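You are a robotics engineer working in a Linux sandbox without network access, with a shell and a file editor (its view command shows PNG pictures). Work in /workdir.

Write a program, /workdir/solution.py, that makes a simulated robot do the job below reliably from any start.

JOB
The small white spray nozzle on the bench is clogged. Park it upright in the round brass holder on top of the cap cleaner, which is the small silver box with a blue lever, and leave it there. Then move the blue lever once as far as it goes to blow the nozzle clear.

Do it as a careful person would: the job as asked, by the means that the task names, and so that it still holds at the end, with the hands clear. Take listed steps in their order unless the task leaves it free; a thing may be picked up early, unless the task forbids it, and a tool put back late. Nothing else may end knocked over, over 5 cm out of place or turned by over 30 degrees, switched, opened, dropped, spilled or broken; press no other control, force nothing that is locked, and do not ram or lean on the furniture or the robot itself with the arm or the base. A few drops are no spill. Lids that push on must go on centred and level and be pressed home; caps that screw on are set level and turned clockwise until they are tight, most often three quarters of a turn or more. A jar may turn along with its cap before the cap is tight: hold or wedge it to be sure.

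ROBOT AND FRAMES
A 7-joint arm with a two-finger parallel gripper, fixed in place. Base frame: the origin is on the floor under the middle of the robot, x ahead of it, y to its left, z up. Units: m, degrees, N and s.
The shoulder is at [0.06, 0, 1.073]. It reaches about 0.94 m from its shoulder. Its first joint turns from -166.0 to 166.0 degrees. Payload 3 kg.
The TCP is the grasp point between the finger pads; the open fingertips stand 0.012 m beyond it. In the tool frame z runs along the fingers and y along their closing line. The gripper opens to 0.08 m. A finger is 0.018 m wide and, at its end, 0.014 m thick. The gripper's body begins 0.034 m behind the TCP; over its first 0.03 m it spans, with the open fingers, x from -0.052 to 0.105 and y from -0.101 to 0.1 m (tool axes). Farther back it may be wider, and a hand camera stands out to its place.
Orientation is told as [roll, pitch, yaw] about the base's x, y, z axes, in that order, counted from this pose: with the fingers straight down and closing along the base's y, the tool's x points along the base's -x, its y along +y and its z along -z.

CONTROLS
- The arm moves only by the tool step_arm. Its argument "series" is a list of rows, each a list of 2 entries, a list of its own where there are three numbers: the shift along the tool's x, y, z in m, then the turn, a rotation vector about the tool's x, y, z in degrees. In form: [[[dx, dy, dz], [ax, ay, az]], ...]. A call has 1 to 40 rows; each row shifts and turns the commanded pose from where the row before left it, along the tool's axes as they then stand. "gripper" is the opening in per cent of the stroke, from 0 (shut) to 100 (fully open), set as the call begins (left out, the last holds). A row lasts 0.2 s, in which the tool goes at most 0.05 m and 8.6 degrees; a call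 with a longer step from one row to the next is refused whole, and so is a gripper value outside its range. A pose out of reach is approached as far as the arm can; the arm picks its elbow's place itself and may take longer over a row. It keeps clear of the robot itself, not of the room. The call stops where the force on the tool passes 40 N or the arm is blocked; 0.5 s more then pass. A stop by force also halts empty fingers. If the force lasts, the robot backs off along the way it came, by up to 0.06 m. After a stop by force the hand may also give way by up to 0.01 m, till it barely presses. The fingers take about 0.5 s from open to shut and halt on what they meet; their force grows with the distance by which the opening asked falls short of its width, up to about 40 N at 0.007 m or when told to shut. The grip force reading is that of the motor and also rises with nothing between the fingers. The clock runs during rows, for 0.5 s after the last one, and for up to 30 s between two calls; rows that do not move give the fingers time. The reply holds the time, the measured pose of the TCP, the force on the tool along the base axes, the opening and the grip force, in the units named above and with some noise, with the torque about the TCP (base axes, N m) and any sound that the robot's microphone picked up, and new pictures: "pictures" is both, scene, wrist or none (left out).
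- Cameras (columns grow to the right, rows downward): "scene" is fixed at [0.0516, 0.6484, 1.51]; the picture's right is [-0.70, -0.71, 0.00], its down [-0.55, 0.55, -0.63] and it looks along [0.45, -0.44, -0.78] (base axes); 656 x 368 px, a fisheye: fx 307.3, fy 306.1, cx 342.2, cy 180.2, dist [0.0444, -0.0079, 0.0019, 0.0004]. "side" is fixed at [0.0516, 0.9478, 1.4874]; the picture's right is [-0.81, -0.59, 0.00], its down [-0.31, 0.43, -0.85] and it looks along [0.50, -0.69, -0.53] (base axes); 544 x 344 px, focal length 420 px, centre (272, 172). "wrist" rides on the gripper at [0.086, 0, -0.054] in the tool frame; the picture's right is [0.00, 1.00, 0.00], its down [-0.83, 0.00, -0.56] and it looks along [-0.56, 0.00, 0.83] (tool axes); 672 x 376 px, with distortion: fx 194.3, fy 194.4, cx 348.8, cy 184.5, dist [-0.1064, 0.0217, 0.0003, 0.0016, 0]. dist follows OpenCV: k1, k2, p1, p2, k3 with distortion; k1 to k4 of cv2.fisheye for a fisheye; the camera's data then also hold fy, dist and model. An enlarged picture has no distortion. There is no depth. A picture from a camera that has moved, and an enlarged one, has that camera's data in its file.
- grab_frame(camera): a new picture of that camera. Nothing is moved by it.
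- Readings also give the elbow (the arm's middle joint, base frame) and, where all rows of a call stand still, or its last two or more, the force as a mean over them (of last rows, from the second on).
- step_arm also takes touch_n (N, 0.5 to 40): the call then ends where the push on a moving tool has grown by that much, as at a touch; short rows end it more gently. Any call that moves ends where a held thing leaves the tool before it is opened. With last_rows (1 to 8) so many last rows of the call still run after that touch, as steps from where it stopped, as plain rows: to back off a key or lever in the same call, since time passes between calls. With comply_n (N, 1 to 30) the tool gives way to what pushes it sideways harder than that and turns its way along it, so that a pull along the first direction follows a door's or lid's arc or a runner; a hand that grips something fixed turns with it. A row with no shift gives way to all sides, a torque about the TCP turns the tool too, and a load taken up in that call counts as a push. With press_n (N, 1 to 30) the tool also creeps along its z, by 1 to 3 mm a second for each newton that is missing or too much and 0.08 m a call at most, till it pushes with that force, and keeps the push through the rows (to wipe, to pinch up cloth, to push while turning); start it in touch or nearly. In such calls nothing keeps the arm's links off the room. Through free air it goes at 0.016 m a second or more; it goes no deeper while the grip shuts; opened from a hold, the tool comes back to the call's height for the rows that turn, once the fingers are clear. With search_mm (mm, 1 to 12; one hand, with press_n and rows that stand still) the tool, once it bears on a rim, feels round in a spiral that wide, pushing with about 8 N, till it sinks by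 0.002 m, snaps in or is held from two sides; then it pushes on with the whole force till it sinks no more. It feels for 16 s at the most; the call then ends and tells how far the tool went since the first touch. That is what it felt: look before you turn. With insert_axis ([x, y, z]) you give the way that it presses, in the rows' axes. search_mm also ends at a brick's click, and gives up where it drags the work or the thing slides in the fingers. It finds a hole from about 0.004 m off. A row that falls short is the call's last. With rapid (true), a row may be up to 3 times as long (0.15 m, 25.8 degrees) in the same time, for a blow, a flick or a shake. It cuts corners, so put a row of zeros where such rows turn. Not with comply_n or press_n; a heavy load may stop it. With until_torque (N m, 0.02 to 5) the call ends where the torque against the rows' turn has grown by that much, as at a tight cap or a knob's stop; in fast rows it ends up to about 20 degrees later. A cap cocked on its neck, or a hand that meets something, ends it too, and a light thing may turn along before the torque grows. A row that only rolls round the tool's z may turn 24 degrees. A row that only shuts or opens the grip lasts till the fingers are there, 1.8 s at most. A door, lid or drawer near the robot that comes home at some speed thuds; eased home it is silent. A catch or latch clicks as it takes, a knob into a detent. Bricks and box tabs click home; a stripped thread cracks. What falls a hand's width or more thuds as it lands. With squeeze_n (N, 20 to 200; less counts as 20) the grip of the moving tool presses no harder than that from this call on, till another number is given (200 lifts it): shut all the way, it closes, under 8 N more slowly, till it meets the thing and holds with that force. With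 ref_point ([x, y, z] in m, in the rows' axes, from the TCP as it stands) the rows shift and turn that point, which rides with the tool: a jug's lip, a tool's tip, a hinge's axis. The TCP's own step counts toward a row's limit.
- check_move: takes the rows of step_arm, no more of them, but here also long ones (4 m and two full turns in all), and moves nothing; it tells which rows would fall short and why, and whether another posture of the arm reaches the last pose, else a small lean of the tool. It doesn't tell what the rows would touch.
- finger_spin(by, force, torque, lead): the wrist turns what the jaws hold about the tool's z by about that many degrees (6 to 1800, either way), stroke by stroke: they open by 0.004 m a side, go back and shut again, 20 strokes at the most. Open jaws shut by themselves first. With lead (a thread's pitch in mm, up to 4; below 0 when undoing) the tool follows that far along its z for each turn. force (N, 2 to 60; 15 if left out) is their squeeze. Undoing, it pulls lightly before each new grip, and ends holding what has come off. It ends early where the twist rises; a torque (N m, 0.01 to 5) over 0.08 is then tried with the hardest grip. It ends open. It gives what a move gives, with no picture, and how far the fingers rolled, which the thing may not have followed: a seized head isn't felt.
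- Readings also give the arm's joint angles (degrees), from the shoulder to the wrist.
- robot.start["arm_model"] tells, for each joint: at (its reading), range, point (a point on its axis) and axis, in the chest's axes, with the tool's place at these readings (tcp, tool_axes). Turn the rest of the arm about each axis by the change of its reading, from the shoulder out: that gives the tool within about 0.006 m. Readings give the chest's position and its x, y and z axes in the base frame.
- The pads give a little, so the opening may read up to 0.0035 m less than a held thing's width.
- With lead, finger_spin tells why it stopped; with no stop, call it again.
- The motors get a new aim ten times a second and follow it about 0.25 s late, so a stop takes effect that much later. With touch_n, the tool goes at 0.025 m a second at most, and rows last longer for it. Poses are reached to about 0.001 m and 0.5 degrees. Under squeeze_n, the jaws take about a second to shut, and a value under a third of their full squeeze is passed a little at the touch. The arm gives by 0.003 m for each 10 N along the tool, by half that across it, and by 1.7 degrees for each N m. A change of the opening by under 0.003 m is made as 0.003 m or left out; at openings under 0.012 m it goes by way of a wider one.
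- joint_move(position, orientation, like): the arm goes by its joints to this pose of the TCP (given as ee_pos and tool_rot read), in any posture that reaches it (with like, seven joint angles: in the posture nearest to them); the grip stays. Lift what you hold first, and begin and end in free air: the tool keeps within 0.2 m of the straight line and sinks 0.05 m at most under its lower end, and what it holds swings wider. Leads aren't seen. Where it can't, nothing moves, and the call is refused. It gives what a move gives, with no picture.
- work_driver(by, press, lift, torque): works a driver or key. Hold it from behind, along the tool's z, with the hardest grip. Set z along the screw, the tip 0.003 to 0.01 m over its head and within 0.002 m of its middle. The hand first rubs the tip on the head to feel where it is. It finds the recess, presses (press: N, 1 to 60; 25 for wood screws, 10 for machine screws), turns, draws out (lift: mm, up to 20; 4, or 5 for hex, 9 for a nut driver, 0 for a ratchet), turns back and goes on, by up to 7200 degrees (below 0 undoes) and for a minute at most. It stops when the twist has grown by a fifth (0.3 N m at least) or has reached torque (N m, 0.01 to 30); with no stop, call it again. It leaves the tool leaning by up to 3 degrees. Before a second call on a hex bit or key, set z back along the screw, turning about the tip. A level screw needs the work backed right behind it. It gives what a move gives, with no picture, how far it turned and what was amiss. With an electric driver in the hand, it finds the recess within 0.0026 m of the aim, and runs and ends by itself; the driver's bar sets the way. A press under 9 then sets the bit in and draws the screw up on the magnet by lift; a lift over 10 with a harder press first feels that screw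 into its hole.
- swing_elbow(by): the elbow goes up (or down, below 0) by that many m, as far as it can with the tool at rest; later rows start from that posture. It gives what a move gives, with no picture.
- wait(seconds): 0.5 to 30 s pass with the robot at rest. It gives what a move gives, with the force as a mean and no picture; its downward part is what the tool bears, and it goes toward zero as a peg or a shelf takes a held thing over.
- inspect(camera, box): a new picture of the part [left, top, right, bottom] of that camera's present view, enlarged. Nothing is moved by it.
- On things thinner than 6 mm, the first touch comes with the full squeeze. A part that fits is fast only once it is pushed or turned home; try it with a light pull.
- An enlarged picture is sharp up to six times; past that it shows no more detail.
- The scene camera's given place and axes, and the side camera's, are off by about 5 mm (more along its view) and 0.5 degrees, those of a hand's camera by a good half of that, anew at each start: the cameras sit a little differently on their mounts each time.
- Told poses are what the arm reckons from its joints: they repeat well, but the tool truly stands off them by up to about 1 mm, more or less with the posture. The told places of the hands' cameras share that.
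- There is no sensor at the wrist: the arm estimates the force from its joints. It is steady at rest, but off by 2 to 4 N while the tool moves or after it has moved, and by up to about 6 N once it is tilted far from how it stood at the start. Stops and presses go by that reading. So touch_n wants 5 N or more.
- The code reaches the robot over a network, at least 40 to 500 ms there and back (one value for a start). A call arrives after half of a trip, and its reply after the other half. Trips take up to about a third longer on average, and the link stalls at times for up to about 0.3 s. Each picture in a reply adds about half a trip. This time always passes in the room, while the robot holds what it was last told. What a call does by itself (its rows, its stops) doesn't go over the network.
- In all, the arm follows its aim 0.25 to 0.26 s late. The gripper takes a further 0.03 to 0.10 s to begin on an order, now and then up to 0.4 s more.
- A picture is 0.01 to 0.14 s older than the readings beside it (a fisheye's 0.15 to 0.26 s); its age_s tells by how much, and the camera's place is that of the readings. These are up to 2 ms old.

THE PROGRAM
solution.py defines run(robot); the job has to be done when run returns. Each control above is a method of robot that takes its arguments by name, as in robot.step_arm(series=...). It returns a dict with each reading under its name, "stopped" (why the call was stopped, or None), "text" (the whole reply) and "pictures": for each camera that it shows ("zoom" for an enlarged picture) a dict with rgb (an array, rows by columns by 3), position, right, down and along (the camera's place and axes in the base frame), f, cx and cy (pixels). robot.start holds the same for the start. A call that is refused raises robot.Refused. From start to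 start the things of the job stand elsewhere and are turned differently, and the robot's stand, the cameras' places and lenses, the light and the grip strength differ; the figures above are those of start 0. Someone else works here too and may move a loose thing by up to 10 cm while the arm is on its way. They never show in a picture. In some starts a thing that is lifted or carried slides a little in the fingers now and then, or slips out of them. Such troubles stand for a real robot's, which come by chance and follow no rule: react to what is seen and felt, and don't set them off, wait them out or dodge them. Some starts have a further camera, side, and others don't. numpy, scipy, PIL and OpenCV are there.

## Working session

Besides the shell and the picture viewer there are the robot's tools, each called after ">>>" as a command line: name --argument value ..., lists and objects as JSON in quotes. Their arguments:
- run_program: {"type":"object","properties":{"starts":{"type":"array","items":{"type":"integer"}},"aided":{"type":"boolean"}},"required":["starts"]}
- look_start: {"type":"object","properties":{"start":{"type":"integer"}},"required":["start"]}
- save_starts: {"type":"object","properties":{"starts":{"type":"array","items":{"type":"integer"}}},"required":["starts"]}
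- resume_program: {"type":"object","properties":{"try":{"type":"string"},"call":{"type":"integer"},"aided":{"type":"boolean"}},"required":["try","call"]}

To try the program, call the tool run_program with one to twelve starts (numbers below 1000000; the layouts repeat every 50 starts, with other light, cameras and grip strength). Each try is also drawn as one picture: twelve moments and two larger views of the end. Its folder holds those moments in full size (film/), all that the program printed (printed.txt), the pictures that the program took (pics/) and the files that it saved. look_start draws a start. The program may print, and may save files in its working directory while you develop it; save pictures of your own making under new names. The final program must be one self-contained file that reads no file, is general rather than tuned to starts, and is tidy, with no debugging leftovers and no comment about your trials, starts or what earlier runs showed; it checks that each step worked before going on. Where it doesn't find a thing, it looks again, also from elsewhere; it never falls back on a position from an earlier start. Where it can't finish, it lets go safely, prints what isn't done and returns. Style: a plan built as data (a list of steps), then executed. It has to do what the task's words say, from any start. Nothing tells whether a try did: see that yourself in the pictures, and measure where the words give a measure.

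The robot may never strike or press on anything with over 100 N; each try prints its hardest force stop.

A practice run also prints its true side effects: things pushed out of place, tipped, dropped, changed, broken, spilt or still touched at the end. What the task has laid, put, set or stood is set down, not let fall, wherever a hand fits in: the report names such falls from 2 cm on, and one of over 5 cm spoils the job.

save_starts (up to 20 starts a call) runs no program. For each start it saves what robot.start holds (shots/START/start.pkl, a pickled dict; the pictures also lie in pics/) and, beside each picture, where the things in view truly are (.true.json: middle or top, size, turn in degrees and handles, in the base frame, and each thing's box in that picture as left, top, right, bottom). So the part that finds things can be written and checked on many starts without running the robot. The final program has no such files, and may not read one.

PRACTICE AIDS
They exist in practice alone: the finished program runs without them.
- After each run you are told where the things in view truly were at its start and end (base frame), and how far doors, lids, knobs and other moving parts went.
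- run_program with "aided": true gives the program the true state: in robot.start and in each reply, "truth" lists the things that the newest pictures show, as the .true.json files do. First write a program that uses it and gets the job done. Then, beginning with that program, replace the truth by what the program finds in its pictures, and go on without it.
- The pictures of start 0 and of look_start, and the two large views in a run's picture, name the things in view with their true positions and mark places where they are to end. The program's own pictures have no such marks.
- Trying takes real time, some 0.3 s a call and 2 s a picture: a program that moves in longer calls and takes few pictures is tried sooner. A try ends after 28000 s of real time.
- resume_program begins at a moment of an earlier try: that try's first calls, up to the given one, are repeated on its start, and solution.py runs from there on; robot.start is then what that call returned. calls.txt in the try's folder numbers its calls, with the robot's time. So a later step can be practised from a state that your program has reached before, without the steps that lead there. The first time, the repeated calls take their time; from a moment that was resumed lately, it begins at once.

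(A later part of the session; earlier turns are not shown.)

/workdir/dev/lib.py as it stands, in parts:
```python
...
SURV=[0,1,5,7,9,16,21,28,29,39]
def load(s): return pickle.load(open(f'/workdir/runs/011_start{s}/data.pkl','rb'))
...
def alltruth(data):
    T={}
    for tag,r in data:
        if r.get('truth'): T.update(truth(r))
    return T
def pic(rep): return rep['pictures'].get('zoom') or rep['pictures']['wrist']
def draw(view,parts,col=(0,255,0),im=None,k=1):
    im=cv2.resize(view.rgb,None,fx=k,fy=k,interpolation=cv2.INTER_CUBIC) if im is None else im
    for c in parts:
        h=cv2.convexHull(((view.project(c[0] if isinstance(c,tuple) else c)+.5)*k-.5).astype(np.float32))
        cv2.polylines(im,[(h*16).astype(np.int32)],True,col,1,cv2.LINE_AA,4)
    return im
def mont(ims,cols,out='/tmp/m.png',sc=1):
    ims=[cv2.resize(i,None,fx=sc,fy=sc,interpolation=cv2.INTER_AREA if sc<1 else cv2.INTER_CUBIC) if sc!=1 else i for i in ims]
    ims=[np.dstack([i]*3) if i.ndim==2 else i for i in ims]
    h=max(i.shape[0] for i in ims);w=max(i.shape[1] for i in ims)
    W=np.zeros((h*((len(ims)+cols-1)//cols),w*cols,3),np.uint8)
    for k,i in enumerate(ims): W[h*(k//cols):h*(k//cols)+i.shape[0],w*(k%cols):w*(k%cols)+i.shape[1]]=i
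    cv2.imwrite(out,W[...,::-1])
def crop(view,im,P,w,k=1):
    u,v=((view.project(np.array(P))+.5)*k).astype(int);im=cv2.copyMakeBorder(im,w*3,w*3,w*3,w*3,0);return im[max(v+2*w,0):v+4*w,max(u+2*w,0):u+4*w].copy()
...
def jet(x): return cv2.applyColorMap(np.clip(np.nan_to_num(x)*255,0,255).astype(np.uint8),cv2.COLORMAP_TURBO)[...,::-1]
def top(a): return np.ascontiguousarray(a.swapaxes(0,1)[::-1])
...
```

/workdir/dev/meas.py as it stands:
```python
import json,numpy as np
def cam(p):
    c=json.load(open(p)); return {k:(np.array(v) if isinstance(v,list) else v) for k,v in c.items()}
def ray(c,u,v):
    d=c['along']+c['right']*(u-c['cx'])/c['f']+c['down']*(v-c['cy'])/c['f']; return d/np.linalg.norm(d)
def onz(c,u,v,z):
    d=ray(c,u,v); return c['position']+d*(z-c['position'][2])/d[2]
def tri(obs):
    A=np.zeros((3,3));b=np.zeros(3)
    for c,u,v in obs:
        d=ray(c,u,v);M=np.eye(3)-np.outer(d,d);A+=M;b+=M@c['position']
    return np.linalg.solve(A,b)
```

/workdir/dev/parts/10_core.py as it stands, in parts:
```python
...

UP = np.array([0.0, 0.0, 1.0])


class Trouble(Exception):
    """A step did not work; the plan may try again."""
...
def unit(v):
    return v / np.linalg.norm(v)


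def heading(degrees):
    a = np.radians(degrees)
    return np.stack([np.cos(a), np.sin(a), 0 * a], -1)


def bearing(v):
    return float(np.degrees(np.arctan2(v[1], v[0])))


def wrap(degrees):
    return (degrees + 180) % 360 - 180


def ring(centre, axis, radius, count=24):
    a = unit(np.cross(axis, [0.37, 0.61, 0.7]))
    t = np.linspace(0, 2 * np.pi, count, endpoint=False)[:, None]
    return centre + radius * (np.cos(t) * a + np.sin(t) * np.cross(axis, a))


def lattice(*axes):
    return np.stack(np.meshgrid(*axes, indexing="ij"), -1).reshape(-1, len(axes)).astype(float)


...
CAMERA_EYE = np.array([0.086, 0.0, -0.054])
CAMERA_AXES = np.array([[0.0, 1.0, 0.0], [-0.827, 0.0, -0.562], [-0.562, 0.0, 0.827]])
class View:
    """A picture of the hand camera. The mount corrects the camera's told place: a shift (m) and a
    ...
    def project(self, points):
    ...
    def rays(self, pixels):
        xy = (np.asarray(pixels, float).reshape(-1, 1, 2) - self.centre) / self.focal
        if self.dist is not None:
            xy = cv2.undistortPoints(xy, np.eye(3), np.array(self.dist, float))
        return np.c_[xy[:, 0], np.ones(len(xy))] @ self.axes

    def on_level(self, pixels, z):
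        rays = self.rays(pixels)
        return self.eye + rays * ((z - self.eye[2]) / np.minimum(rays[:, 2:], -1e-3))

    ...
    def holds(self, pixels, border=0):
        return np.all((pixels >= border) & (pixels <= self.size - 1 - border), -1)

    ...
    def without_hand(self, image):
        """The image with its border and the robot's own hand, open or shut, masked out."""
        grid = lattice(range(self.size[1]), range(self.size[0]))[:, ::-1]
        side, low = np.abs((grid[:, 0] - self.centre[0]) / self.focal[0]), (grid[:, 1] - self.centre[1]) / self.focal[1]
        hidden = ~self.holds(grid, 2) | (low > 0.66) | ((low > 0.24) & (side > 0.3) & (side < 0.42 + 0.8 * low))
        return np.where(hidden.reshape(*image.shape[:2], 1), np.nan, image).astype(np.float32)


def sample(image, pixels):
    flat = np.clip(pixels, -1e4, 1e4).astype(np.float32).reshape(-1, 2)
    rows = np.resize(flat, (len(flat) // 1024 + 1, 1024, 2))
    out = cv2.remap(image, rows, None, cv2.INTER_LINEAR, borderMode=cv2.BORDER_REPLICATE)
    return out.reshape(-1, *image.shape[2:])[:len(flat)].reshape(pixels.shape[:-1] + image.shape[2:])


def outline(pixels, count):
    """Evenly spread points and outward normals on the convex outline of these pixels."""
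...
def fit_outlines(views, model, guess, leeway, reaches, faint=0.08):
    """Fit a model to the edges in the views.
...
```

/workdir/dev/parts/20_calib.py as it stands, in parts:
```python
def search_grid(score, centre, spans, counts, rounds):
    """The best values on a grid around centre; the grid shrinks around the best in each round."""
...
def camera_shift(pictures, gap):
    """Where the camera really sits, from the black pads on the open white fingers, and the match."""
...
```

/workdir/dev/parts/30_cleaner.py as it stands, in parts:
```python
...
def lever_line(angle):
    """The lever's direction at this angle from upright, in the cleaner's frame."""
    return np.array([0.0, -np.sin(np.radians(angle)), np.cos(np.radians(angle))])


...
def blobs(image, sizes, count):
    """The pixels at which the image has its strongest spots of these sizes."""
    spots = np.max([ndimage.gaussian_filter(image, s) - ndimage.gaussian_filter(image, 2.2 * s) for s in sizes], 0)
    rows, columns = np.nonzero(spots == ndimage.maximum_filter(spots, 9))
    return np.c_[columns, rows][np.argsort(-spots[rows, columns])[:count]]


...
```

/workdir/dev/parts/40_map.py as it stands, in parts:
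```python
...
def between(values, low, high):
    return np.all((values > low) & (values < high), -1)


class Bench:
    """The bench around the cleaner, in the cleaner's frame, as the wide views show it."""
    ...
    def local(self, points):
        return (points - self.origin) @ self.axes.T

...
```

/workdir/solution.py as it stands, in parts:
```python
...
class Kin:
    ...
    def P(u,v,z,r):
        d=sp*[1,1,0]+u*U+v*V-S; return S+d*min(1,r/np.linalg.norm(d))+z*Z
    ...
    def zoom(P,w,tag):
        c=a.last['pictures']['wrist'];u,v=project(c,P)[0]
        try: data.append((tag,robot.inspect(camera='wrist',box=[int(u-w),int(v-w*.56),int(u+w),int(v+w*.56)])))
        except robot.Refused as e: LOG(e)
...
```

```bash
cd /workdir/dev; cat > parts/50_nozzle.py <<'EOF'


# ---------------------------------------------------------------- the nozzle
# A short white prism. The red outlet on its side sits nearer to the top than to the foot.

NOZZLE_RADIUS, NOZZLE_HALF = 0.0072, 0.0075
OUTLET_RADIUS, OUTLET_RISE, OUTLET_SPAN = 0.0047, 0.0015, (0.0066, 0.0086)


def nozzle_parts(centre, axis, view):
    """The nozzle's body and the end face that is turned to the view."""
    rim = ring(np.zeros(3), axis, 1.0)
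    near = axis * np.sign((view.eye - centre) @ axis + 1e-9)
    face = rim * (NOZZLE_RADIUS - 0.0011) + near * NOZZLE_HALF
    shoulder = rim * NOZZLE_RADIUS + near * (NOZZLE_HALF - 0.0011)
    return [(centre + np.vstack([face, shoulder, -shoulder, -face]), None, 56), (centre + face, None, 28)]


def white_spots(views, level):
    """Places on this level at which the wide views show a small white thing, likeliest first."""
    images = [view.without_hand(view.logs(0.6)) for view in views]
    places = np.vstack([view.on_level(blobs(np.nan_to_num(image[..., 2], nan=6.0), (2, 3, 4.5), 150), level)
                        for view, image in zip(views, images)])
    probes = np.vstack([ring(np.zeros(3), UP, 0.003, 4), ring(np.zeros(3), UP, 0.0165, 12)])
    scores = []
    for view, image in zip(views, images):
        colours = sample(image, view.project(places[:, None] + probes))
        core, around = colours[:, :4].mean(1), np.sort(colours[:, 4:, 2], 1)
        bench = np.nanmedian(sample(image, view.project(places)) @ BRIGHT)
        step = np.clip(core[:, 2] - around[:, -3], 0, 0.45)
        white = np.clip(1.6 - np.abs(core @ YELLOW - 0.07) / 0.25, 0, 1) * np.clip(1.6 - np.abs(core @ RED) / 0.25, 0, 1)
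        on_black = np.clip((around[:, 3] - bench + 1.4) / 0.6, 0.5, 1)
        scores.append(np.nan_to_num(step * white * on_black * np.clip((core @ BRIGHT - bench + 0.5) / 0.5, 0, 1)))
    scores = np.sort(scores, 0)[::-1]
    scores = np.average(scores[:4], 0, (3, 3, 1, 1)[:len(views)])
    spots = []
    for i in np.argsort(-scores)[:400]:
        if scores[i] > 0.05 and all(np.linalg.norm(places[i] - place) > 0.018 for place, _ in spots):
            spots.append((places[i], scores[i]))
    return spots


def match_nozzle(view, centre, axes, span):
    """For each axis, how well the edges in a close view suit a nozzle within span of centre, and at which pixel."""
    scale = view.scale(centre)
    logs = view.logs(max(0.7, 0.00015 * scale))
    gap, results = max(1.2, 0.0003 * scale), []
    for axis in axes:
        edges = [outline(view.project(corners), count) for corners, _, count in nozzle_parts(centre, axis, view)]
        points, normals = (np.vstack(part) for part in zip(*edges))

        def score(shifts):
            at = points + shifts[:, None]
            across = sample(logs, at + gap * normals) - sample(logs, at - gap * normals)
            along = sample(logs, at + gap * normals[:, ::-1] * (1, -1)) - sample(logs, at - gap * normals[:, ::-1] * (1, -1))
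            step = np.maximum(np.abs(across).max(-1) - np.abs(along).max(-1), 0)
            return (step / (step + 0.05)).mean(1)

        count = 2 * int(span / 0.0005) + 1
        shift, _ = search_grid(score, (0, 0), (span * scale,) * 2, (count, count), 1)
        shift, best = search_grid(score, shift, (0.0004 * scale,) * 2, (5, 5), 1)
        results.append((best, view.project(centre) + shift))
    return results


def centre_on_white(view, place, span):
    """The place, moved on its level to the middle of the white spot that a close view shows within span."""
    scale = view.scale(place)
    blue = view.logs(1.0)[..., 2]
    pixels = view.project(place) + scale * span * lattice(*[np.linspace(-1, 1, 31)] * 2)
    core, around = (sample(blue, pixels[:, None] + scale * ring(np.zeros(3), UP, radius, 12)[:, :2])
                    for radius in (0.0045, 0.0125))
    score = np.sort(core, 1)[:, 3:].mean(1) - np.sort(around, 1)[:, 4:-1].mean(1)
    return view.on_level(pixels[np.argmax(score)], place[2])[0]


def meeting_point(views, pixels, guess, trust):
    """Where the rays through these pixels meet; trust weighs the guess against them."""
    lhs, rhs = trust * np.eye(3), trust * guess
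    for view, pixel in zip(views, pixels):
        ray = unit(view.rays(pixel)[0])
        across = np.eye(3) - np.outer(ray, ray)
        lhs, rhs = lhs + across, rhs + across @ view.eye
    return np.linalg.solve(lhs, rhs)


def fit_nozzle(views, centre, axis, leeway):
    """The nozzle's middle and axis, refined; leeway is for x, y, z (m) and for heading and slope (degrees)."""
    side = unit(np.cross(UP, axis) + 1e-6 * views[0].tool[:, 1])

    def pose(values):
        return values[:3], Rotation.from_rotvec(values[3] * UP + values[4] * side, degrees=True).apply(axis)

    values, shares = fit_outlines(views, lambda values, view: nozzle_parts(*pose(values), view),
                                  [*centre, 0, 0], leeway, (0.001, 0.0006, 0.0006), faint=0.05)
    return (*pose(values), float(np.mean(np.array(shares) @ (0.67, 0.33))))


def find_pose(views, place):
    """The nozzle near this place in close views: its middle, its axis (either way) and how well it fits."""
    axes = [UP, *heading(np.arange(0, 180, 12))]
    matches = [match_nozzle(view, centre_on_white(view, place, 0.015), axes, 0.0045) for view in views]
    totals = np.mean([[best for best, _ in match] for match in matches], 0)
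    fits = []
    for i in (0, 1 + int(np.argmax(totals[1:]))):
        centre = meeting_point(views, [match[i][1] for match in matches], place, 0.002)
        centre, axis, share = fit_nozzle(views, centre, axes[i], (0.003, 0.003, 0.003, 10, 3 if i else 0.01))
        fits.append((centre, axis, (share + totals[i]) / 2))
    return fits


def find_outlet(views, centre, axis):
    """How well the red in the views suits an outlet nearer to the end at +axis and at -axis, and its direction."""
    reds = [view.logs(0.8) @ RED for view in views]
    best = {1: (0.0, None), -1: (0.0, None)}
    for sign in best:
        for out in ring(np.zeros(3), axis, 1.0, 72):
            both = either = 0
            for view, red in zip(views, reds):
                half = int(0.014 * view.scale(centre))
                corner = np.round(view.project(centre)).astype(int) - half
                seen = cv2.getRectSubPix(red.astype(np.float32), (2 * half + 1,) * 2, tuple(corner + float(half))) > 0.8
                mask = np.zeros(seen.shape, np.uint8)
                disc = np.vstack([ring(centre + sign * OUTLET_RISE * axis + r * out, out, OUTLET_RADIUS, 12)
                                  for r in OUTLET_SPAN])
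                layers = [(nozzle_parts(centre, axis, view)[0][0], 0), (disc, 1)]
                for corners, value in layers[::1 if unit(view.eye - centre) @ out > 0 else -1]:
                    hull = cv2.convexHull(((view.project(corners) - corner) * 8).astype(np.int32))
                    cv2.fillConvexPoly(mask, hull, value, shift=3)
                both += np.sum(seen & (mask > 0))
                either += np.sum(seen | (mask > 0)) + (0.002 * view.scale(centre)) ** 2
            if both / either > best[sign][0]:
                best[sign] = (both / either, out)
    return best
EOF
cat > t_n.py <<'EOF'
from lib import *
CAL=pickle.load(open('cal.pkl','rb'));ims=[]
for s in SURV:
    D=load(s);T=alltruth(D);nz=np.array(T['clogged nozzle']['centre']);nz[2]=.8875;mo,pose=CAL[s];B=Bench(pose)
    t0=time.time();sp=white_spots([View(pic(r),mo) for t,r in D if t in 'A B'.split()],pose[2]+.011)
    sp=[(p,q) for p,q in sp if between(B.local(p)[:2],(-.6,-.27),(.6,.35))]
    rank=[i for i,(p,q) in enumerate(sp) if np.linalg.norm(p-nz)<.012]
    print(s,'rank',rank,[(*(B.local(p)[:2]*1e3).round().astype(int).tolist(),round(float(q),2)) for p,q in sp[:6]],round(time.time()-t0,1))
    vs=[View(pic(r),mo) for t,r in D if t=='nozzle']
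    for pair in ((0,1),(0,2)):
        t0=time.time();v2=[vs[i] for i in pair];F=find_pose(v2,nz+[.004,-.003,.003]);t1=time.time();o=find_outlet(v2,F[0][0],UP)
        print('    ',((F[0][0]-nz)*1e3).round(1),round(F[0][2],2),'lying',round(F[1][2],2),'red',round(o[1][0],2),round(o[-1][0],2),round(t1-t0,1),round(time.time()-t1,1))
    for v in v2: ims.append(cv2.resize(crop(v,draw(v,nozzle_parts(*F[0][:2],v),k=2),nz,110,2),(230,230)))
from meas import cam
vs=[]
for f in sorted(glob.glob('../runs/010_start72/pics/*zoom.png')):
    c=cam(f[:-3]+'json');c['rgb']=cv2.imread(f)[...,::-1];vs.append(c)
c=cam('../runs/009_start72/pics/000_wrist.json');c['rgb']=cv2.imread('../runs/009_start72/pics/000_wrist.png')[...,::-1]
mo=np.r_[camera_shift([c],.08)[0],0,0,0];vs=[View(c,mo) for c in vs];nz=np.array([.402,.354,.887])
for pair in ((0,1),(2,3),(4,5),(0,3),(1,5)):
    v2=[vs[i] for i in pair];F=find_pose(v2,nz+[.004,-.003,.003]);o=find_outlet(v2,*F[1][:2])
    print(((F[1][0]-nz)*1e3).round(1),F[1][1].round(2),round(F[0][2],2),'lying',round(F[1][2],2),'red',round(o[1][0],2),round(o[-1][0],2))
    for v in v2: ims.append(cv2.resize(crop(v,draw(v,nozzle_parts(*F[1][:2],v),k=2),nz,190,2),(230,230)))
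mont(ims,8)
EOF
python t_n.py
```

```text
0 rank [0] [(253, -2, 0.45), (-63, -57, 0.45), (64, -51, 0.43), (461, 82, 0.38), (304, -169, 0.34), (-178, -40, 0.33)] 0.6
     [-0.2  1.   0.2] 0.79 lying 0.53 red 0.55 0.53 0.3 0.1
     [-0.1  0.9  1.1] 0.76 lying 0.5 red 0.64 0.5 0.4 0.1
1 rank [2] [(-62, -54, 0.44), (64, -53, 0.43), (87, 42, 0.42), (464, 77, 0.39), (-176, -35, 0.39), (202, 75, 0.35)] 0.5
     [ 0.1 -0.2 -0.4] 0.71 lying 0.59 red 0.3 0.23 0.4 0.1
     [ 0.3 -0.2 -1.2] 0.71 lying 0.6 red 0.41 0.33 0.3 0.1
5 rank [0] [(-88, 33, 0.45), (-63, -54, 0.45), (63, -54, 0.43), (461, 74, 0.37), (-303, -38, 0.29), (-178, -33, 0.28)] 0.6
     [-1.1 -0.3  1.2] 0.73 lying 0.5 red 0.47 0.4 0.3 0.1
     [-1.  -0.4 -0.6] 0.73 lying 0.61 red 0.34 0.39 0.3 0.1
7 rank [4] [(-62, -55, 0.45), (64, -54, 0.43), (-176, -34, 0.42), (459, 74, 0.39), (-345, -158, 0.38), (-64, 92, 0.35)] 0.5
     [ 1.   0.5 19.4] 0.44 lying 0.4 red 0.21 0.22 0.3 0.1
     [ 0.2 -0.4 -0.7] 0.65 lying 0.48 red 0.15 0.12 0.3 0.1
9 rank [3] [(64, -53, 0.44), (-63, -56, 0.44), (462, 81, 0.4), (-317, -220, 0.39), (-176, -38, 0.38), (-65, 92, 0.35)] 0.6
     [ 0.2 -0.6 -1.2] 0.75 lying 0.54 red 0.53 0.51 0.3 0.1
     [ 0.5 -0.6  0.1] 0.79 lying 0.53 red 0.64 0.55 0.3 0.1
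16 rank [6] [(-62, -56, 0.44), (65, -51, 0.42), (-175, -36, 0.38), (468, 78, 0.37), (-64, 91, 0.34), (201, 76, 0.33)] 0.7
     [ 0.3  0.2 -1.5] 0.68 lying 0.52 red 0.41 0.4 0.3 0.1
     [ 0.3  0.3 -0.6] 0.71 lying 0.47 red 0.48 0.47 0.3 0.1
21 rank [0] [(-13, -81, 0.45), (-64, -54, 0.44), (461, 77, 0.41), (63, -53, 0.41), (-175, -34, 0.34), (-65, 93, 0.32)] 0.6
     [ 0.6 -0.4 -0.8] 0.76 lying 0.55 red 0.36 0.35 0.3 0.1
     [ 0.6 -0.5 -1.5] 0.76 lying 0.66 red 0.34 0.32 0.3 0.1
28 rank [0] [(-11, 119, 0.45), (461, 79, 0.43), (63, -51, 0.38), (-63, -54, 0.37), (-175, -33, 0.37), (-64, 91, 0.32)] 0.6
     [-1.  -0.9 -1. ] 0.72 lying 0.58 red 0.49 0.54 0.3 0.1
     [-0.6 -0.8  0.2] 0.7 lying 0.54 red 0.2 0.25 0.4 0.1
29 rank [0] [(-293, -76, 0.45), (-63, -55, 0.44), (64, -54, 0.43), (468, 77, 0.42), (-176, -35, 0.39), (-64, 92, 0.33)] 0.5
     [-1.6  1.1  0.5] 0.75 lying 0.54 red 0.51 0.38 0.4 0.1
     [-1.4  1.1 -0.3] 0.74 lying 0.55 red 0.51 0.41 0.3 0.1
39 rank [0] [(-47, -227, 0.45), (-64, -55, 0.43), (65, -54, 0.42), (-175, -35, 0.41), (461, 76, 0.41), (201, 76, 0.33)] 0.6
     [-1.3  0.7  0.8] 0.71 lying 0.54 red 0.62 0.56 0.4 0.1
     [-1.3  0.8 -0.4] 0.76 lying 0.57 red 0.54 0.51 0.3 0.1
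[-1.7  0.4  0.1] [ 0.71  0.71 -0.01] 0.48 lying 0.75 red 0.42 0.83
[-1.5 -0.1  0.7] [ 0.69  0.72 -0.02] 0.44 lying 0.84 red 0.44 0.81
[-1.4  0.1  0.2] [0.71 0.7  0.01] 0.52 lying 0.85 red 0.36 0.59
[-1.5  0.4  0.2] [ 0.72  0.7  -0.  ] 0.43 lying 0.78 red 0.46 0.82
[-1.4  0.3  0.5] [0.7  0.71 0.02] 0.53 lying 0.83 red 0.38 0.77
```

View /tmp/m.png

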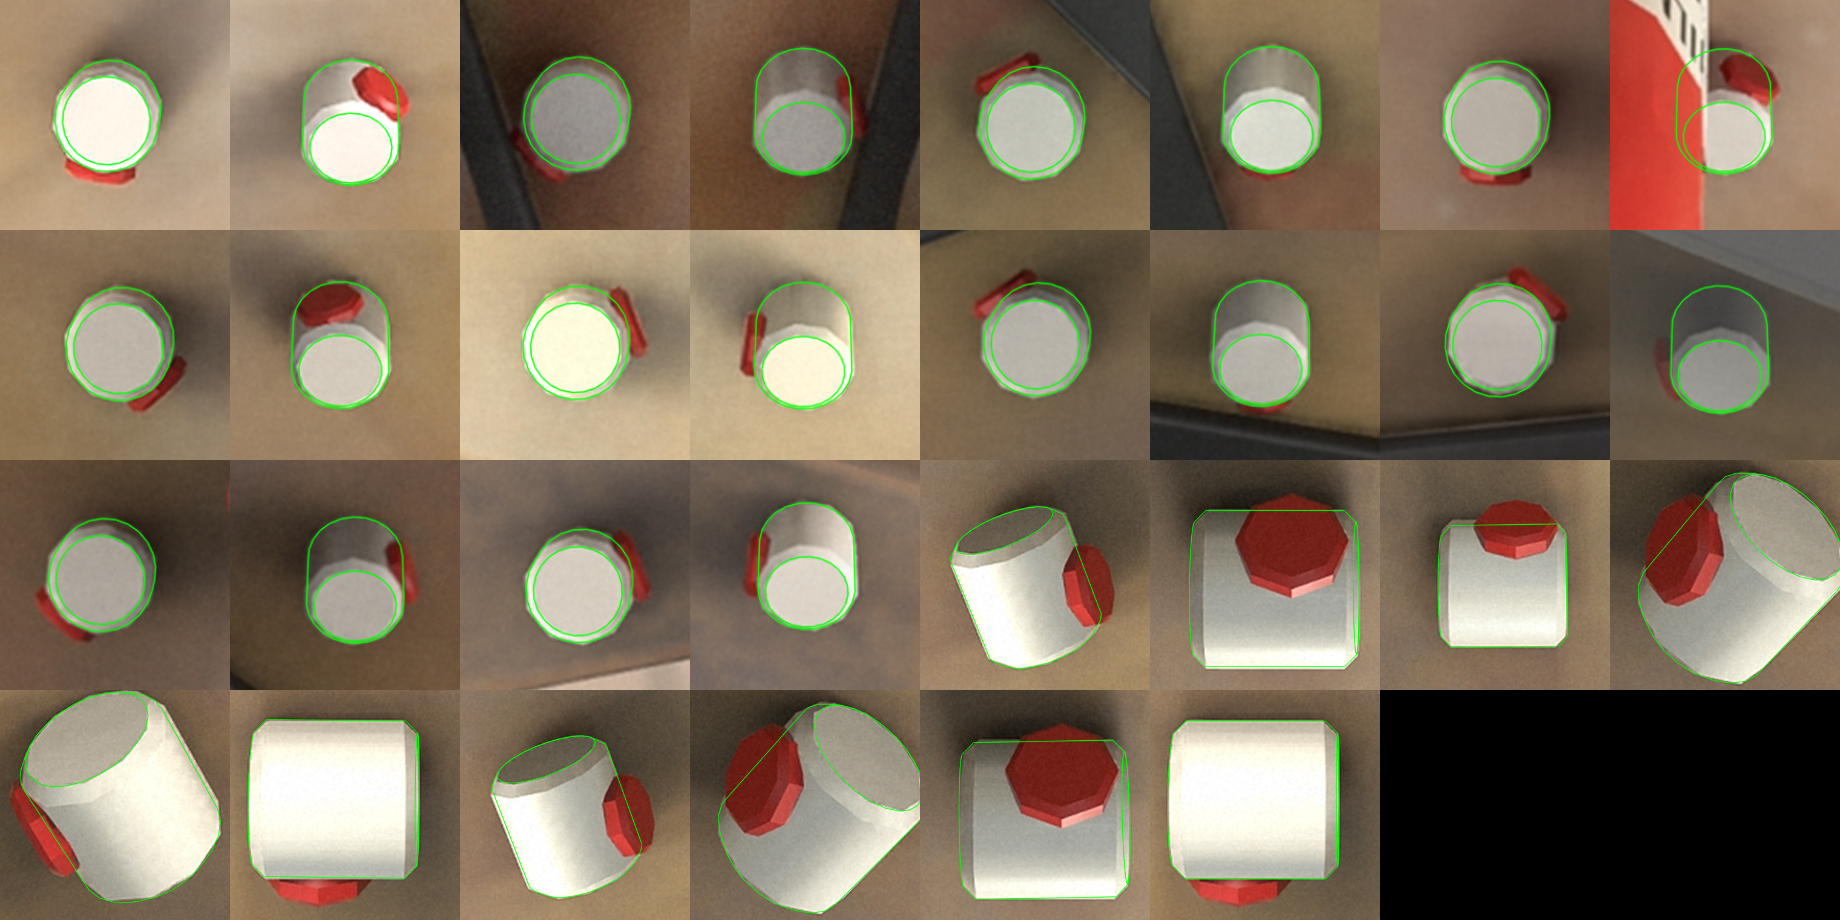

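```bash
cd /workdir/dev; cat > parts/40_map.py <<'EOF'


# ---------------------------------------------------------------- the hand's shape
# A pose is (x, y, z, azimuth, tilt): the fingers close level, and lean from straight down toward the
# azimuth, with the camera on that side. The azimuth is not wrapped, as the last joint has stops.

def tool_axes(poses):
    ahead, tilt = heading(poses[..., 3]), np.radians(poses[..., 4:5])
    x, z = ahead * np.cos(tilt) + UP * np.sin(tilt), ahead * np.sin(tilt) - UP * np.cos(tilt)
    return np.stack([x, np.cross(z, x), z], -1)


def shifted(pose, shift):
    return pose + np.r_[shift, 0, 0]


def spread(waypoints, step, turn=8.0):
    """Poses along straight lines through the waypoints, at most step (m) and turn (degrees) apart."""
    poses = [waypoints[0]]
    for a, b in zip(waypoints, waypoints[1:]):
        count = max(np.linalg.norm((b - a)[:3]) / step, np.linalg.norm((b - a)[3:]) / turn)
        poses += list(np.linspace(a, b, int(np.ceil(count)) + 1)[1:])
    return np.array(poses)


def fingertip_drop(tilt):
    """How far the lowest corner of the fingers hangs under the TCP."""
    sin, cos = np.abs(np.sin(np.radians(tilt))), np.cos(np.radians(tilt))
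    return np.maximum(0.009 * sin + 0.0095 * cos, 0.0065 * sin + 0.012 * cos)


def hand_balls(gap):
    """Balls that fill the hand, in the tool frame: middles, radii and how much room each wants."""
    def both(*offsets):
        return [side * (gap / 2 + offset) for side in (-1, 1) for offset in offsets]

    parts = [(lattice((-0.006, 0.006), both(0.003, 0.0105), (-0.003, 0.0085)), 0.003, 0.25),
             (lattice((-0.005, 0.005), both(0.011), (-0.012,)), 0.0065, 0.5),
             (lattice((-0.005, 0.005), both(0.008, 0.019), (-0.026,)), 0.007, 0.5),
             (lattice((-0.009, 0.009), np.linspace(-0.09, 0.09, 11), (-0.046,)), 0.012, 1),
             (lattice((0,), np.linspace(-0.078, 0.078, 7), (-0.072,)), 0.027, 1),
             (lattice((-0.045,), (-0.012, 0.012), (-0.055, -0.074)), 0.011, 1),
             (lattice((0.085, 0.098), (-0.006, 0.006), (-0.058, -0.073)), 0.012, 1),
             (np.array([(0.04, 0, -0.09), (0.063, 0, -0.08)]), 0.018, 1),
             (lattice((0,), (0,), np.linspace(-0.125, -0.265, 5)), 0.048, 1)]
    return (np.vstack([middles for middles, _, _ in parts]),
            *(np.concatenate([np.full(len(part[0]), part[i]) for part in parts]) for i in (1, 2)))


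# ---------------------------------------------------------------- the bench and what stands on it

CELL = 0.005
TONES = np.array([BRIGHT, YELLOW, [1.0, -1.0, 0.0]], np.float32).T


def middle(stack):
    """The median along the first axis, leaving out masked values."""
    ordered = np.sort(stack, 0)
    count = np.isfinite(stack).sum(0, keepdims=True)
    return (np.take_along_axis(ordered, np.maximum(count - 1, 0) // 2, 0)[0]
            + np.take_along_axis(ordered, np.minimum(count // 2, len(stack) - 1), 0)[0]) / 2


def between(values, low, high):
    return np.all((values > low) & (values < high), -1)


def cleaner_distance(points):
    """Distances from points of the cleaner's frame to the cleaner."""
    boxes = [PLATE, HOUSING, GUARD, ((-0.011, -0.011, 0.06), (0.011, 0.011, CUP_RIM))]
    rods = [(PIVOT - (0.02, 0, 0), PIVOT + (0.003, 0, 0), 0.015),
            (PIVOT, PIVOT + 0.05 * lever_line(LEVER_REST), 0.007),
            (*(PIVOT + r * lever_line(LEVER_REST) for r in (GRIP_SPAN[0] + 0.007, GRIP_SPAN[1] - 0.007)), 0.0145)]
    distances = [np.linalg.norm(points - np.clip(points, low, high), axis=-1) for low, high in boxes]
    for a, b, radius in rods:
        along = np.clip((points - a) @ (b - a) / ((b - a) @ (b - a)), 0, 1)
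        distances.append(np.linalg.norm(points - a - along[..., None] * (b - a), axis=-1) - radius)
    return np.min(distances, 0)


class Bench:
    """The room over the bench, in the cleaner's frame, as wide views from many places show it."""

    LOW = np.array([-0.75, -0.45, 0.0])
    SHAPE = (300, 170, 54)

    def __init__(self, pose):
        self.origin, self.yaw = pose[:3], pose[3]
        self.axes = np.array([heading(self.yaw), heading(self.yaw + 90), UP])
        self.cells = self.LOW + CELL * lattice(range(self.SHAPE[0]), range(self.SHAPE[1]), [0]).reshape(
            *self.SHAPE[:2], 3)
        self.front = self.bare = self.filled = self.distances = None

    def world(self, local):
        return self.origin + np.asarray(local) @ self.axes

    def local(self, points):
        return (points - self.origin) @ self.axes.T

    def measure(self, views):
        """Map what stands here: all from the bench up that no view sees the bench top through, and
        all of a strong colour that the views agree on."""
        images = [view.without_hand(view.logs(0.7) @ TONES) for view in views]

        def level(height):
            points = self.world(self.cells + height * UP)
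            return np.array([sample(image, view.project(points)) for view, image in zip(views, images)])

        tops = level(0.0)
        near = between(self.cells[..., :2], (-0.3, -0.2), (0.3, 0.2))
        gains = np.nan_to_num(middle((tops - middle(tops))[:, near].swapaxes(0, 1)))
        gains += middle(middle(tops - gains[:, None, None])[near])
        images = [image - gain for image, gain in zip(images, gains)]
        bare = self.bare_parts(level(0.0))
        self.bare = bare.sum(0) >= 2
        strip = self.bare[np.abs(self.cells[:, 0, 0] - 0.1) < 0.25].mean(0) > 0.4
        self.front = self.cells[0, ~strip & (self.cells[0, :, 1] < -0.12), 1].max(initial=self.LOW[1])

        through = np.zeros(self.SHAPE, np.uint8)
        solid = np.zeros(self.SHAPE, bool)
        for k in range(self.SHAPE[2]):
            for view, mask in zip(views, bare):
                eye = (self.local(view.eye) - self.LOW) / CELL
                grow = eye[2] / max(eye[2] - k - 0.5, 0.1)
                warp = np.array([[grow, 0, eye[1] * (1 - grow)], [0, grow, eye[0] * (1 - grow)]])
                through[..., k] += cv2.warpAffine(mask.astype(np.float32), warp, self.SHAPE[1::-1],
                                                  flags=cv2.INTER_LINEAR | cv2.WARP_INVERSE_MAP) > 0.9
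            tones = level((k + 0.5) * CELL)
            usual, seen = middle(tones), np.isfinite(tones[..., 0]).sum(0)
            alike = between(np.abs(tones - usual), -1, (0.45, 0.3, 0.2)).sum(0)
            strong = ~between(usual, (-0.6, -0.45, -0.2), (9, 0.45, 0.5))
            solid[..., k] = (through[..., k] == 0) & strong & (alike >= np.maximum(4, 0.7 * seen))

        labels, _ = ndimage.label(solid, np.ones((3, 3, 3)))
        solid &= np.bincount(labels.ravel())[labels] >= 12
        solid[..., 10:] = ndimage.binary_dilation(solid, [[[1, 1, 1, 1, 1]]])[..., 10:]
        for k in range(self.SHAPE[2] - 2, -1, -1):
            solid[..., k] |= solid[..., k + 1] & (through[..., k] <= 0.25 * len(views))
        unseen = np.cumprod(through == 0, 2, dtype=bool)
        self.filled = solid | (unseen & unseen[..., 1:2])
        self.filled[self.cells[..., 1] < self.front + 0.02] = False
        self.filled[between(self.cells[..., :2], np.subtract(PLATE[0][:2], 0.012), np.add(PLATE[1][:2], 0.008))] = False
        self.vacate(self.origin)

    def bare_parts(self, tops):
        """For each view, the cells at which it shows the bare bench top, paint stains included."""
        tops[~between(tops, (-0.7, -0.3, -0.2), (0.5, 0.35, 0.4))] = np.nan
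        tops[(tops[..., 0] > 0.1) & (tops[..., 1] < -0.2)] = np.nan
        usual = middle(tops)
        alike = between(np.abs(tops - usual), -1, (0.13, 0.06, 0.045))
        steady = alike.sum(0) >= np.maximum(2, 0.5 * np.isfinite(tops[..., 0]).sum(0))
        wood = ndimage.binary_opening(steady & (usual[..., 1] > -0.06), np.ones((3, 3)))
        stained = ndimage.distance_transform_edt(~wood) * CELL < 0.05
        return ndimage.binary_opening(alike & steady & stained, np.ones((1, 2, 2)))

    def vacate(self, place):
        """Take the nozzle at this place out of the map."""
        self.filled[np.linalg.norm((self.cells - self.local(place))[..., :2], axis=-1) < 0.015, :8] = False
        self.distances = (ndimage.distance_transform_edt(~self.filled) * CELL - CELL / 2).astype(np.float32)

    def distance(self, points):
        """How far these points are from the cleaner and all else that stands on the bench."""
        local = self.local(points)
        index = (local - self.LOW) / CELL - (0, 0, 0.5)
        mapped = ndimage.map_coordinates(self.distances, np.moveaxis(index, -1, 0), order=1, mode="nearest")
        above = np.maximum(index[..., 2] - self.SHAPE[2] + 1, 0) * CELL
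        return np.minimum(np.hypot(np.maximum(mapped, 0), above), cleaner_distance(local))

    def room(self, poses, gap, load=None):
        """The free room around the hand at each pose; load is the middle of a held nozzle in the tool frame."""
        middles, radii, wants = hand_balls(gap)
        if load is not None:
            middles, radii, wants = np.vstack([middles, load]), np.r_[radii, 0.009], np.r_[wants, 0.4]
        points = poses[..., None, :3] + middles @ tool_axes(poses).swapaxes(-1, -2)
        over = np.where(wants == 1, 2 * (points[..., 2] - self.origin[2] - radii), 1)
        return np.minimum((self.distance(points) - radii) / wants, over).min(-1)

    def in_sight(self, eyes, place):
        """Whether nothing stands between each eye and the place."""
        rays = (eyes - place) / np.linalg.norm(eyes - place, axis=-1, keepdims=True)
        return self.distance(place + rays[:, None] * np.linspace(0.03, 0.22, 24)[:, None]).min(1) > 0.007
EOF
cat > parts/60_arm.py <<'EOF'


# ---------------------------------------------------------------- the arm

class Arm:
    """Moves the tool through poses, foresees the joints on the way, and takes pictures."""

    def __init__(self, robot):
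        self.robot = robot
        model = robot.start["arm_model"]
        chest, axes = np.array(robot.start["chest position"]), np.array(robot.start["chest axes"])
        self.rest, self.limits = np.radians(model["at"]), np.radians(model["range"])
        self.pivots, self.axles = chest + model["point"] @ axes, np.array([unit(a) for a in model["axis"] @ axes])
        self.rest_tcp, self.rest_axes = chest + model["tcp"] @ axes, (model["tool_axes"] @ axes).T
        self.shoulder = self.pivots[1]
        self.mount = np.zeros(6)
        self.trail = []
        self.note(robot.start, 180.0)

    def note(self, reply, azimuth):
        self.reply = reply
        self.joints = np.radians(reply["joint angles"])
        self.gap = reply["finger_gap"]
        self.axes = Rotation.from_euler("xyz", reply["tool_rot"], degrees=True).as_matrix() @ np.diag([-1, 1, -1])
        self.pose = np.r_[reply["ee_pos"], azimuth + wrap(bearing(self.axes[:, 1]) + 90 - azimuth),
                          np.degrees(np.arctan2(self.axes[2, 0], -self.axes[2, 2]))]

    def unwrap(self, azimuth, place):
        """The same azimuth, counted so that the last joint is nearest to the middle of its range."""
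        centre = bearing(place[:3] - self.shoulder) + 180 - np.degrees(self.limits[6].mean())
        return centre + wrap(azimuth - centre)

    def forward(self, joints):
        turn, shift, pivots, axles = np.eye(3), np.zeros(3), [], []
        turns = Rotation.from_rotvec(self.axles * (joints - self.rest)[:, None]).as_matrix()
        for pivot, axle, own in zip(self.pivots, self.axles, turns):
            pivots.append(turn @ pivot + shift)
            axles.append(turn @ axle)
            turn, shift = turn @ own, shift + turn @ (pivot - own @ pivot)
        return turn @ self.rest_tcp + shift, turn @ self.rest_axes, np.array(pivots), np.array(axles)

    def foresee(self, waypoints, bench, joints=None):
        """The joints at the end of this path; None if it leaves the arm's easy reach or the links hit something."""
        joints = self.joints if joints is None else joints
        poses, links = spread(waypoints, 0.04), []
        low, high = self.limits[:, 0] + np.radians(6), self.limits[:, 1] - np.radians(6)
        low[[3, 5]] = np.radians((32, 14))
        low, high = np.minimum(low, joints - 0.02), np.maximum(high, joints + 0.02)
        for pose, axes in zip(poses, tool_axes(poses)):
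            for _ in range(2):
                tcp, now, pivots, axles = self.forward(joints)
                miss = np.r_[pose[:3] - tcp, Rotation.from_matrix(axes @ now.T).as_rotvec()]
                jacobian = np.vstack([np.cross(axles, tcp - pivots).T, axles.T])
                joints = joints + jacobian.T @ np.linalg.solve(jacobian @ jacobian.T + 1e-4 * np.eye(6), miss)
            if np.linalg.norm(miss[:3]) > 0.008 or not between(joints, low, high):
                return None
            links.append(np.linspace(pivots[5], pivots[3], 5))
        if bench is not None and np.any(bench.distance(np.array(links[1:] or links)) < (0.06, 0.075, 0.07, 0.07, 0.08)):
            return None
        return joints

    def follow(self, waypoints, step=0.04, turn=8.0, **options):
        """Go through the waypoints and come to rest. Returns why the arm stopped short, or None."""
        poses = spread([self.pose, *waypoints], step, turn)[1:]
        for first in range(0, max(len(poses), 1), 36):
            part = poses[first:first + 36]
            rows, place, axes = [], self.pose[:3], self.axes
            for pose, goal in zip(part, tool_axes(part)):
                rows.append([((pose[:3] - place) @ axes).tolist(),
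                             Rotation.from_matrix(axes.T @ goal).as_rotvec(degrees=True).tolist()])
                place, axes = pose[:3], goal
            passed = np.vstack([self.pose, part])
            reply = self.robot.step_arm(series=rows + [[[0, 0, 0], [0, 0, 0]]] * 2, pictures="none", **options)
            reached = len(part) if not reply["stopped"] else int(np.argmin(
                np.linalg.norm(passed[:, :3] - reply["ee_pos"], axis=1)))
            self.note(reply, passed[reached, 3])
            self.trail += list(passed[:reached])
            if reply["stopped"]:
                return reply["stopped"]
        return None

    def go(self, waypoints, step=0.04, **options):
        stopped = self.follow(waypoints, step, **options)
        if stopped:
            raise Trouble(f"the arm was stopped ({stopped})")
        if np.linalg.norm(self.pose[:3] - waypoints[-1][:3]) > 0.01:
            raise Trouble("the arm fell short of its aim")

    def settle(self, pose, **options):
        """Go the last few millimetres to a pose."""
        for _ in range(3):
            if np.linalg.norm(self.pose[:3] - pose[:3]) > 0.0005:
                self.go([pose], 0.005, **options)

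    def grip(self, gap, **options):
        reply = self.robot.step_arm(series=[[[0, 0, 0], [0, 0, 0]]] * 5, gripper=100 * gap / STROKE,
                                    pictures="none", **options)
        self.note(reply, self.pose[3])

    def wide(self):
        return View(self.robot.grab_frame(camera="wrist")["pictures"]["wrist"], self.mount)

    def close(self, place, width):
        """An enlarged view that is about width (m) high at this place; None if the place is out of the picture."""
        lens = View(dict(self.robot.start["pictures"]["wrist"], position=self.pose[:3] + self.axes @ CAMERA_EYE,
                         **dict(zip(("right", "down", "along"), CAMERA_AXES @ self.axes.T))), self.mount)
        pixel = lens.project(place)
        if not lens.holds(pixel, 10):
            return None
        half = np.clip(0.5 * width * lens.scale(place), 32, 150) * lens.size / lens.size[1]
        pixel = np.clip(pixel, half + 1, lens.size - half - 1)
        box = [int(v) for v in (*(pixel - half), *(pixel + half))]
        return View(self.robot.inspect(camera="wrist", box=box)["pictures"]["zoom"], self.mount)
EOF
python - <<'EOF'
s=open('parts/10_core.py').read()
s=s.replace('UP = np.array([0.0, 0.0, 1.0])\n','UP = np.array([0.0, 0.0, 1.0])\nSTROKE = 0.08\n')
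open('parts/10_core.py','w').write(s)
s=open('parts/50_nozzle.py').read()
s=s.replace("probes = np.vstack([ring(np.zeros(3), UP, 0.003, 4), ring(np.zeros(3), UP, 0.0165, 12)])","probes = np.vstack([ring(np.zeros(3), UP, radius, count) for radius, count in ((0.003, 4), (0.0165, 12), (0.011, 8))])")
s=s.replace("np.sort(colours[:, 4:, 2], 1)","np.sort(colours[:, 4:16, 2], 1)")
s=s.replace("bench = np.nanmedian(sample(image, view.project(places)) @ BRIGHT)","bench = np.nanmedian(colours[:, 4:16] @ BRIGHT)")
s=s.replace("on_black = np.clip((around[:, 3] - bench + 1.4) / 0.6, 0.5, 1)","on_black = np.clip(np.median(colours[:, 16:] @ YELLOW, 1) / 0.2, 0.4, 1)")
open('parts/50_nozzle.py','w').write(s)
EOF
cat > t_m.py <<'EOF'
from lib import *
CAL=pickle.load(open('cal.pkl','rb'));ims=[]
for s in SURV:
    D=load(s);T=alltruth(D);nz=np.array(T['clogged nozzle']['centre']);mo,pose=CAL[s];B=Bench(pose)
    vs=[View(pic(r),mo) for t,r in D if t in 'A B H'.split()]
    t=time.time();B.measure(vs);t=time.time()-t
    sp=white_spots(vs,pose[2]+.011)
    sp=[(p,q) for p,q in sp if between(B.local(p)[:2],(-.6,-.27),(.6,.35))]
    rank=[i for i,(p,q) in enumerate(sp) if np.linalg.norm(p-nz)<.012]
    B.vacate(nz)
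    g=lattice(range(0,360,10),(0,15,30,35,40));P=np.c_[np.tile(nz*[1,1,0],(len(g),1))+(.88+.0059+fingertip_drop(g[:,1]))[:,None]*UP,g[:,0]+pose[3],g[:,1]]
    r=B.room(P,.025).reshape(36,5)
    print(s,round(t,1),'front',B.front.round(3),'rank',rank,[round(float(q),2) for p,q in sp[:4]],'room',[(int(r[:,i].max()*1e3),int(r[:,i].argmax()*10),int((r[:,i]>.003).sum())) for i in range(5)])
    H=(B.filled*np.arange(1,55)).max(2)*CELL;im=top(jet(H/.25));q=((B.local(nz)-B.LOW)/CELL).round().astype(int);im[169-q[1],q[0]]=255;ims.append(im)
for t in (25,28,30,35,40,45):
    g=np.arange(-30,180,6.);P=np.c_[np.tile(B.world([0,0,.0651+.0059+fingertip_drop(t)]),(len(g),1)),g+pose[3],g*0+t]
    P[:,2]+=.002
    mid,rad,w=hand_balls(.025);pts=P[:,None,:3]+mid@tool_axes(P).swapaxes(-1,-2);r=((B.distance(pts)-rad)[:,w==1]).min(1)
    print(t,[(int(a),int(b*1e3)) for a,b in zip(g,r) if b>0])
mont(ims,3,sc=2.05)
EOF
python t_m.py
```

```text
0 4.5 front -0.245 rank [0] [0.45, 0.4, 0.31, 0.26] room [(0, 250, 0), (-1, 130, 0), (5, 130, 1), (8, 130, 1), (12, 130, 9)]
1 4.8 front -0.25 rank [0] [0.45, 0.42, 0.3, 0.28] room [(-38, 0, 0), (-14, 150, 0), (-12, 130, 0), (-12, 130, 0), (-5, 240, 0)]
5 4.5 front -0.24 rank [0] [0.45, 0.36, 0.26, 0.23] room [(1, 150, 0), (13, 340, 3), (4, 330, 1), (1, 330, 0), (-3, 330, 0)]
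7 5.0 front -0.305 rank [0] [0.38, 0.32, 0.29, 0.25] room [(-24, 0, 0), (-12, 290, 0), (-12, 280, 0), (-12, 280, 0), (-12, 280, 0)]
9 4.4 front -0.245 rank [1] [0.4, 0.39, 0.28, 0.26] room [(-11, 220, 0), (-4, 30, 0), (1, 20, 0), (1, 20, 0), (3, 20, 1)]
16 4.7 front -0.29 rank [6] [0.43, 0.41, 0.4, 0.4] room [(-6, 90, 0), (-9, 90, 0), (-10, 70, 0), (-9, 140, 0), (-3, 120, 0)]
21 4.9 front -0.25 rank [0] [0.45, 0.32, 0.28, 0.27] room [(4, 110, 1), (19, 110, 6), (37, 90, 10), (39, 90, 9), (42, 90, 9)]
28 4.5 front -0.275 rank [0] [0.45, 0.35, 0.27, 0.21] room [(1, 120, 0), (-1, 230, 0), (5, 320, 1), (8, 320, 4), (8, 300, 10)]
29 4.6 front -0.345 rank [0] [0.45, 0.4, 0.3, 0.28] room [(-12, 60, 0), (-11, 90, 0), (-12, 350, 0), (-12, 350, 0), (-12, 350, 0)]
39 4.6 front -0.29 rank [0] [0.44, 0.43, 0.34, 0.32] room [(29, 20, 25), (28, 30, 25), (26, 270, 19), (27, 260, 17), (26, 260, 12)]
25 [(36, 2), (42, 8), (48, 5)]
28 [(36, 4), (42, 10), (48, 9), (54, 3)]
30 [(30, 0), (36, 6), (42, 12), (48, 11), (54, 5)]
35 [(30, 3), (36, 9), (42, 16), (48, 17), (54, 11), (60, 5)]
40 [(24, 0), (30, 6), (36, 13), (42, 19), (48, 21), (54, 16), (60, 10), (66, 5), (72, 0)]
45 [(24, 4), (30, 9), (36, 16), (42, 23), (48, 25), (54, 20), (60, 15), (66, 9), (72, 4)]
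```

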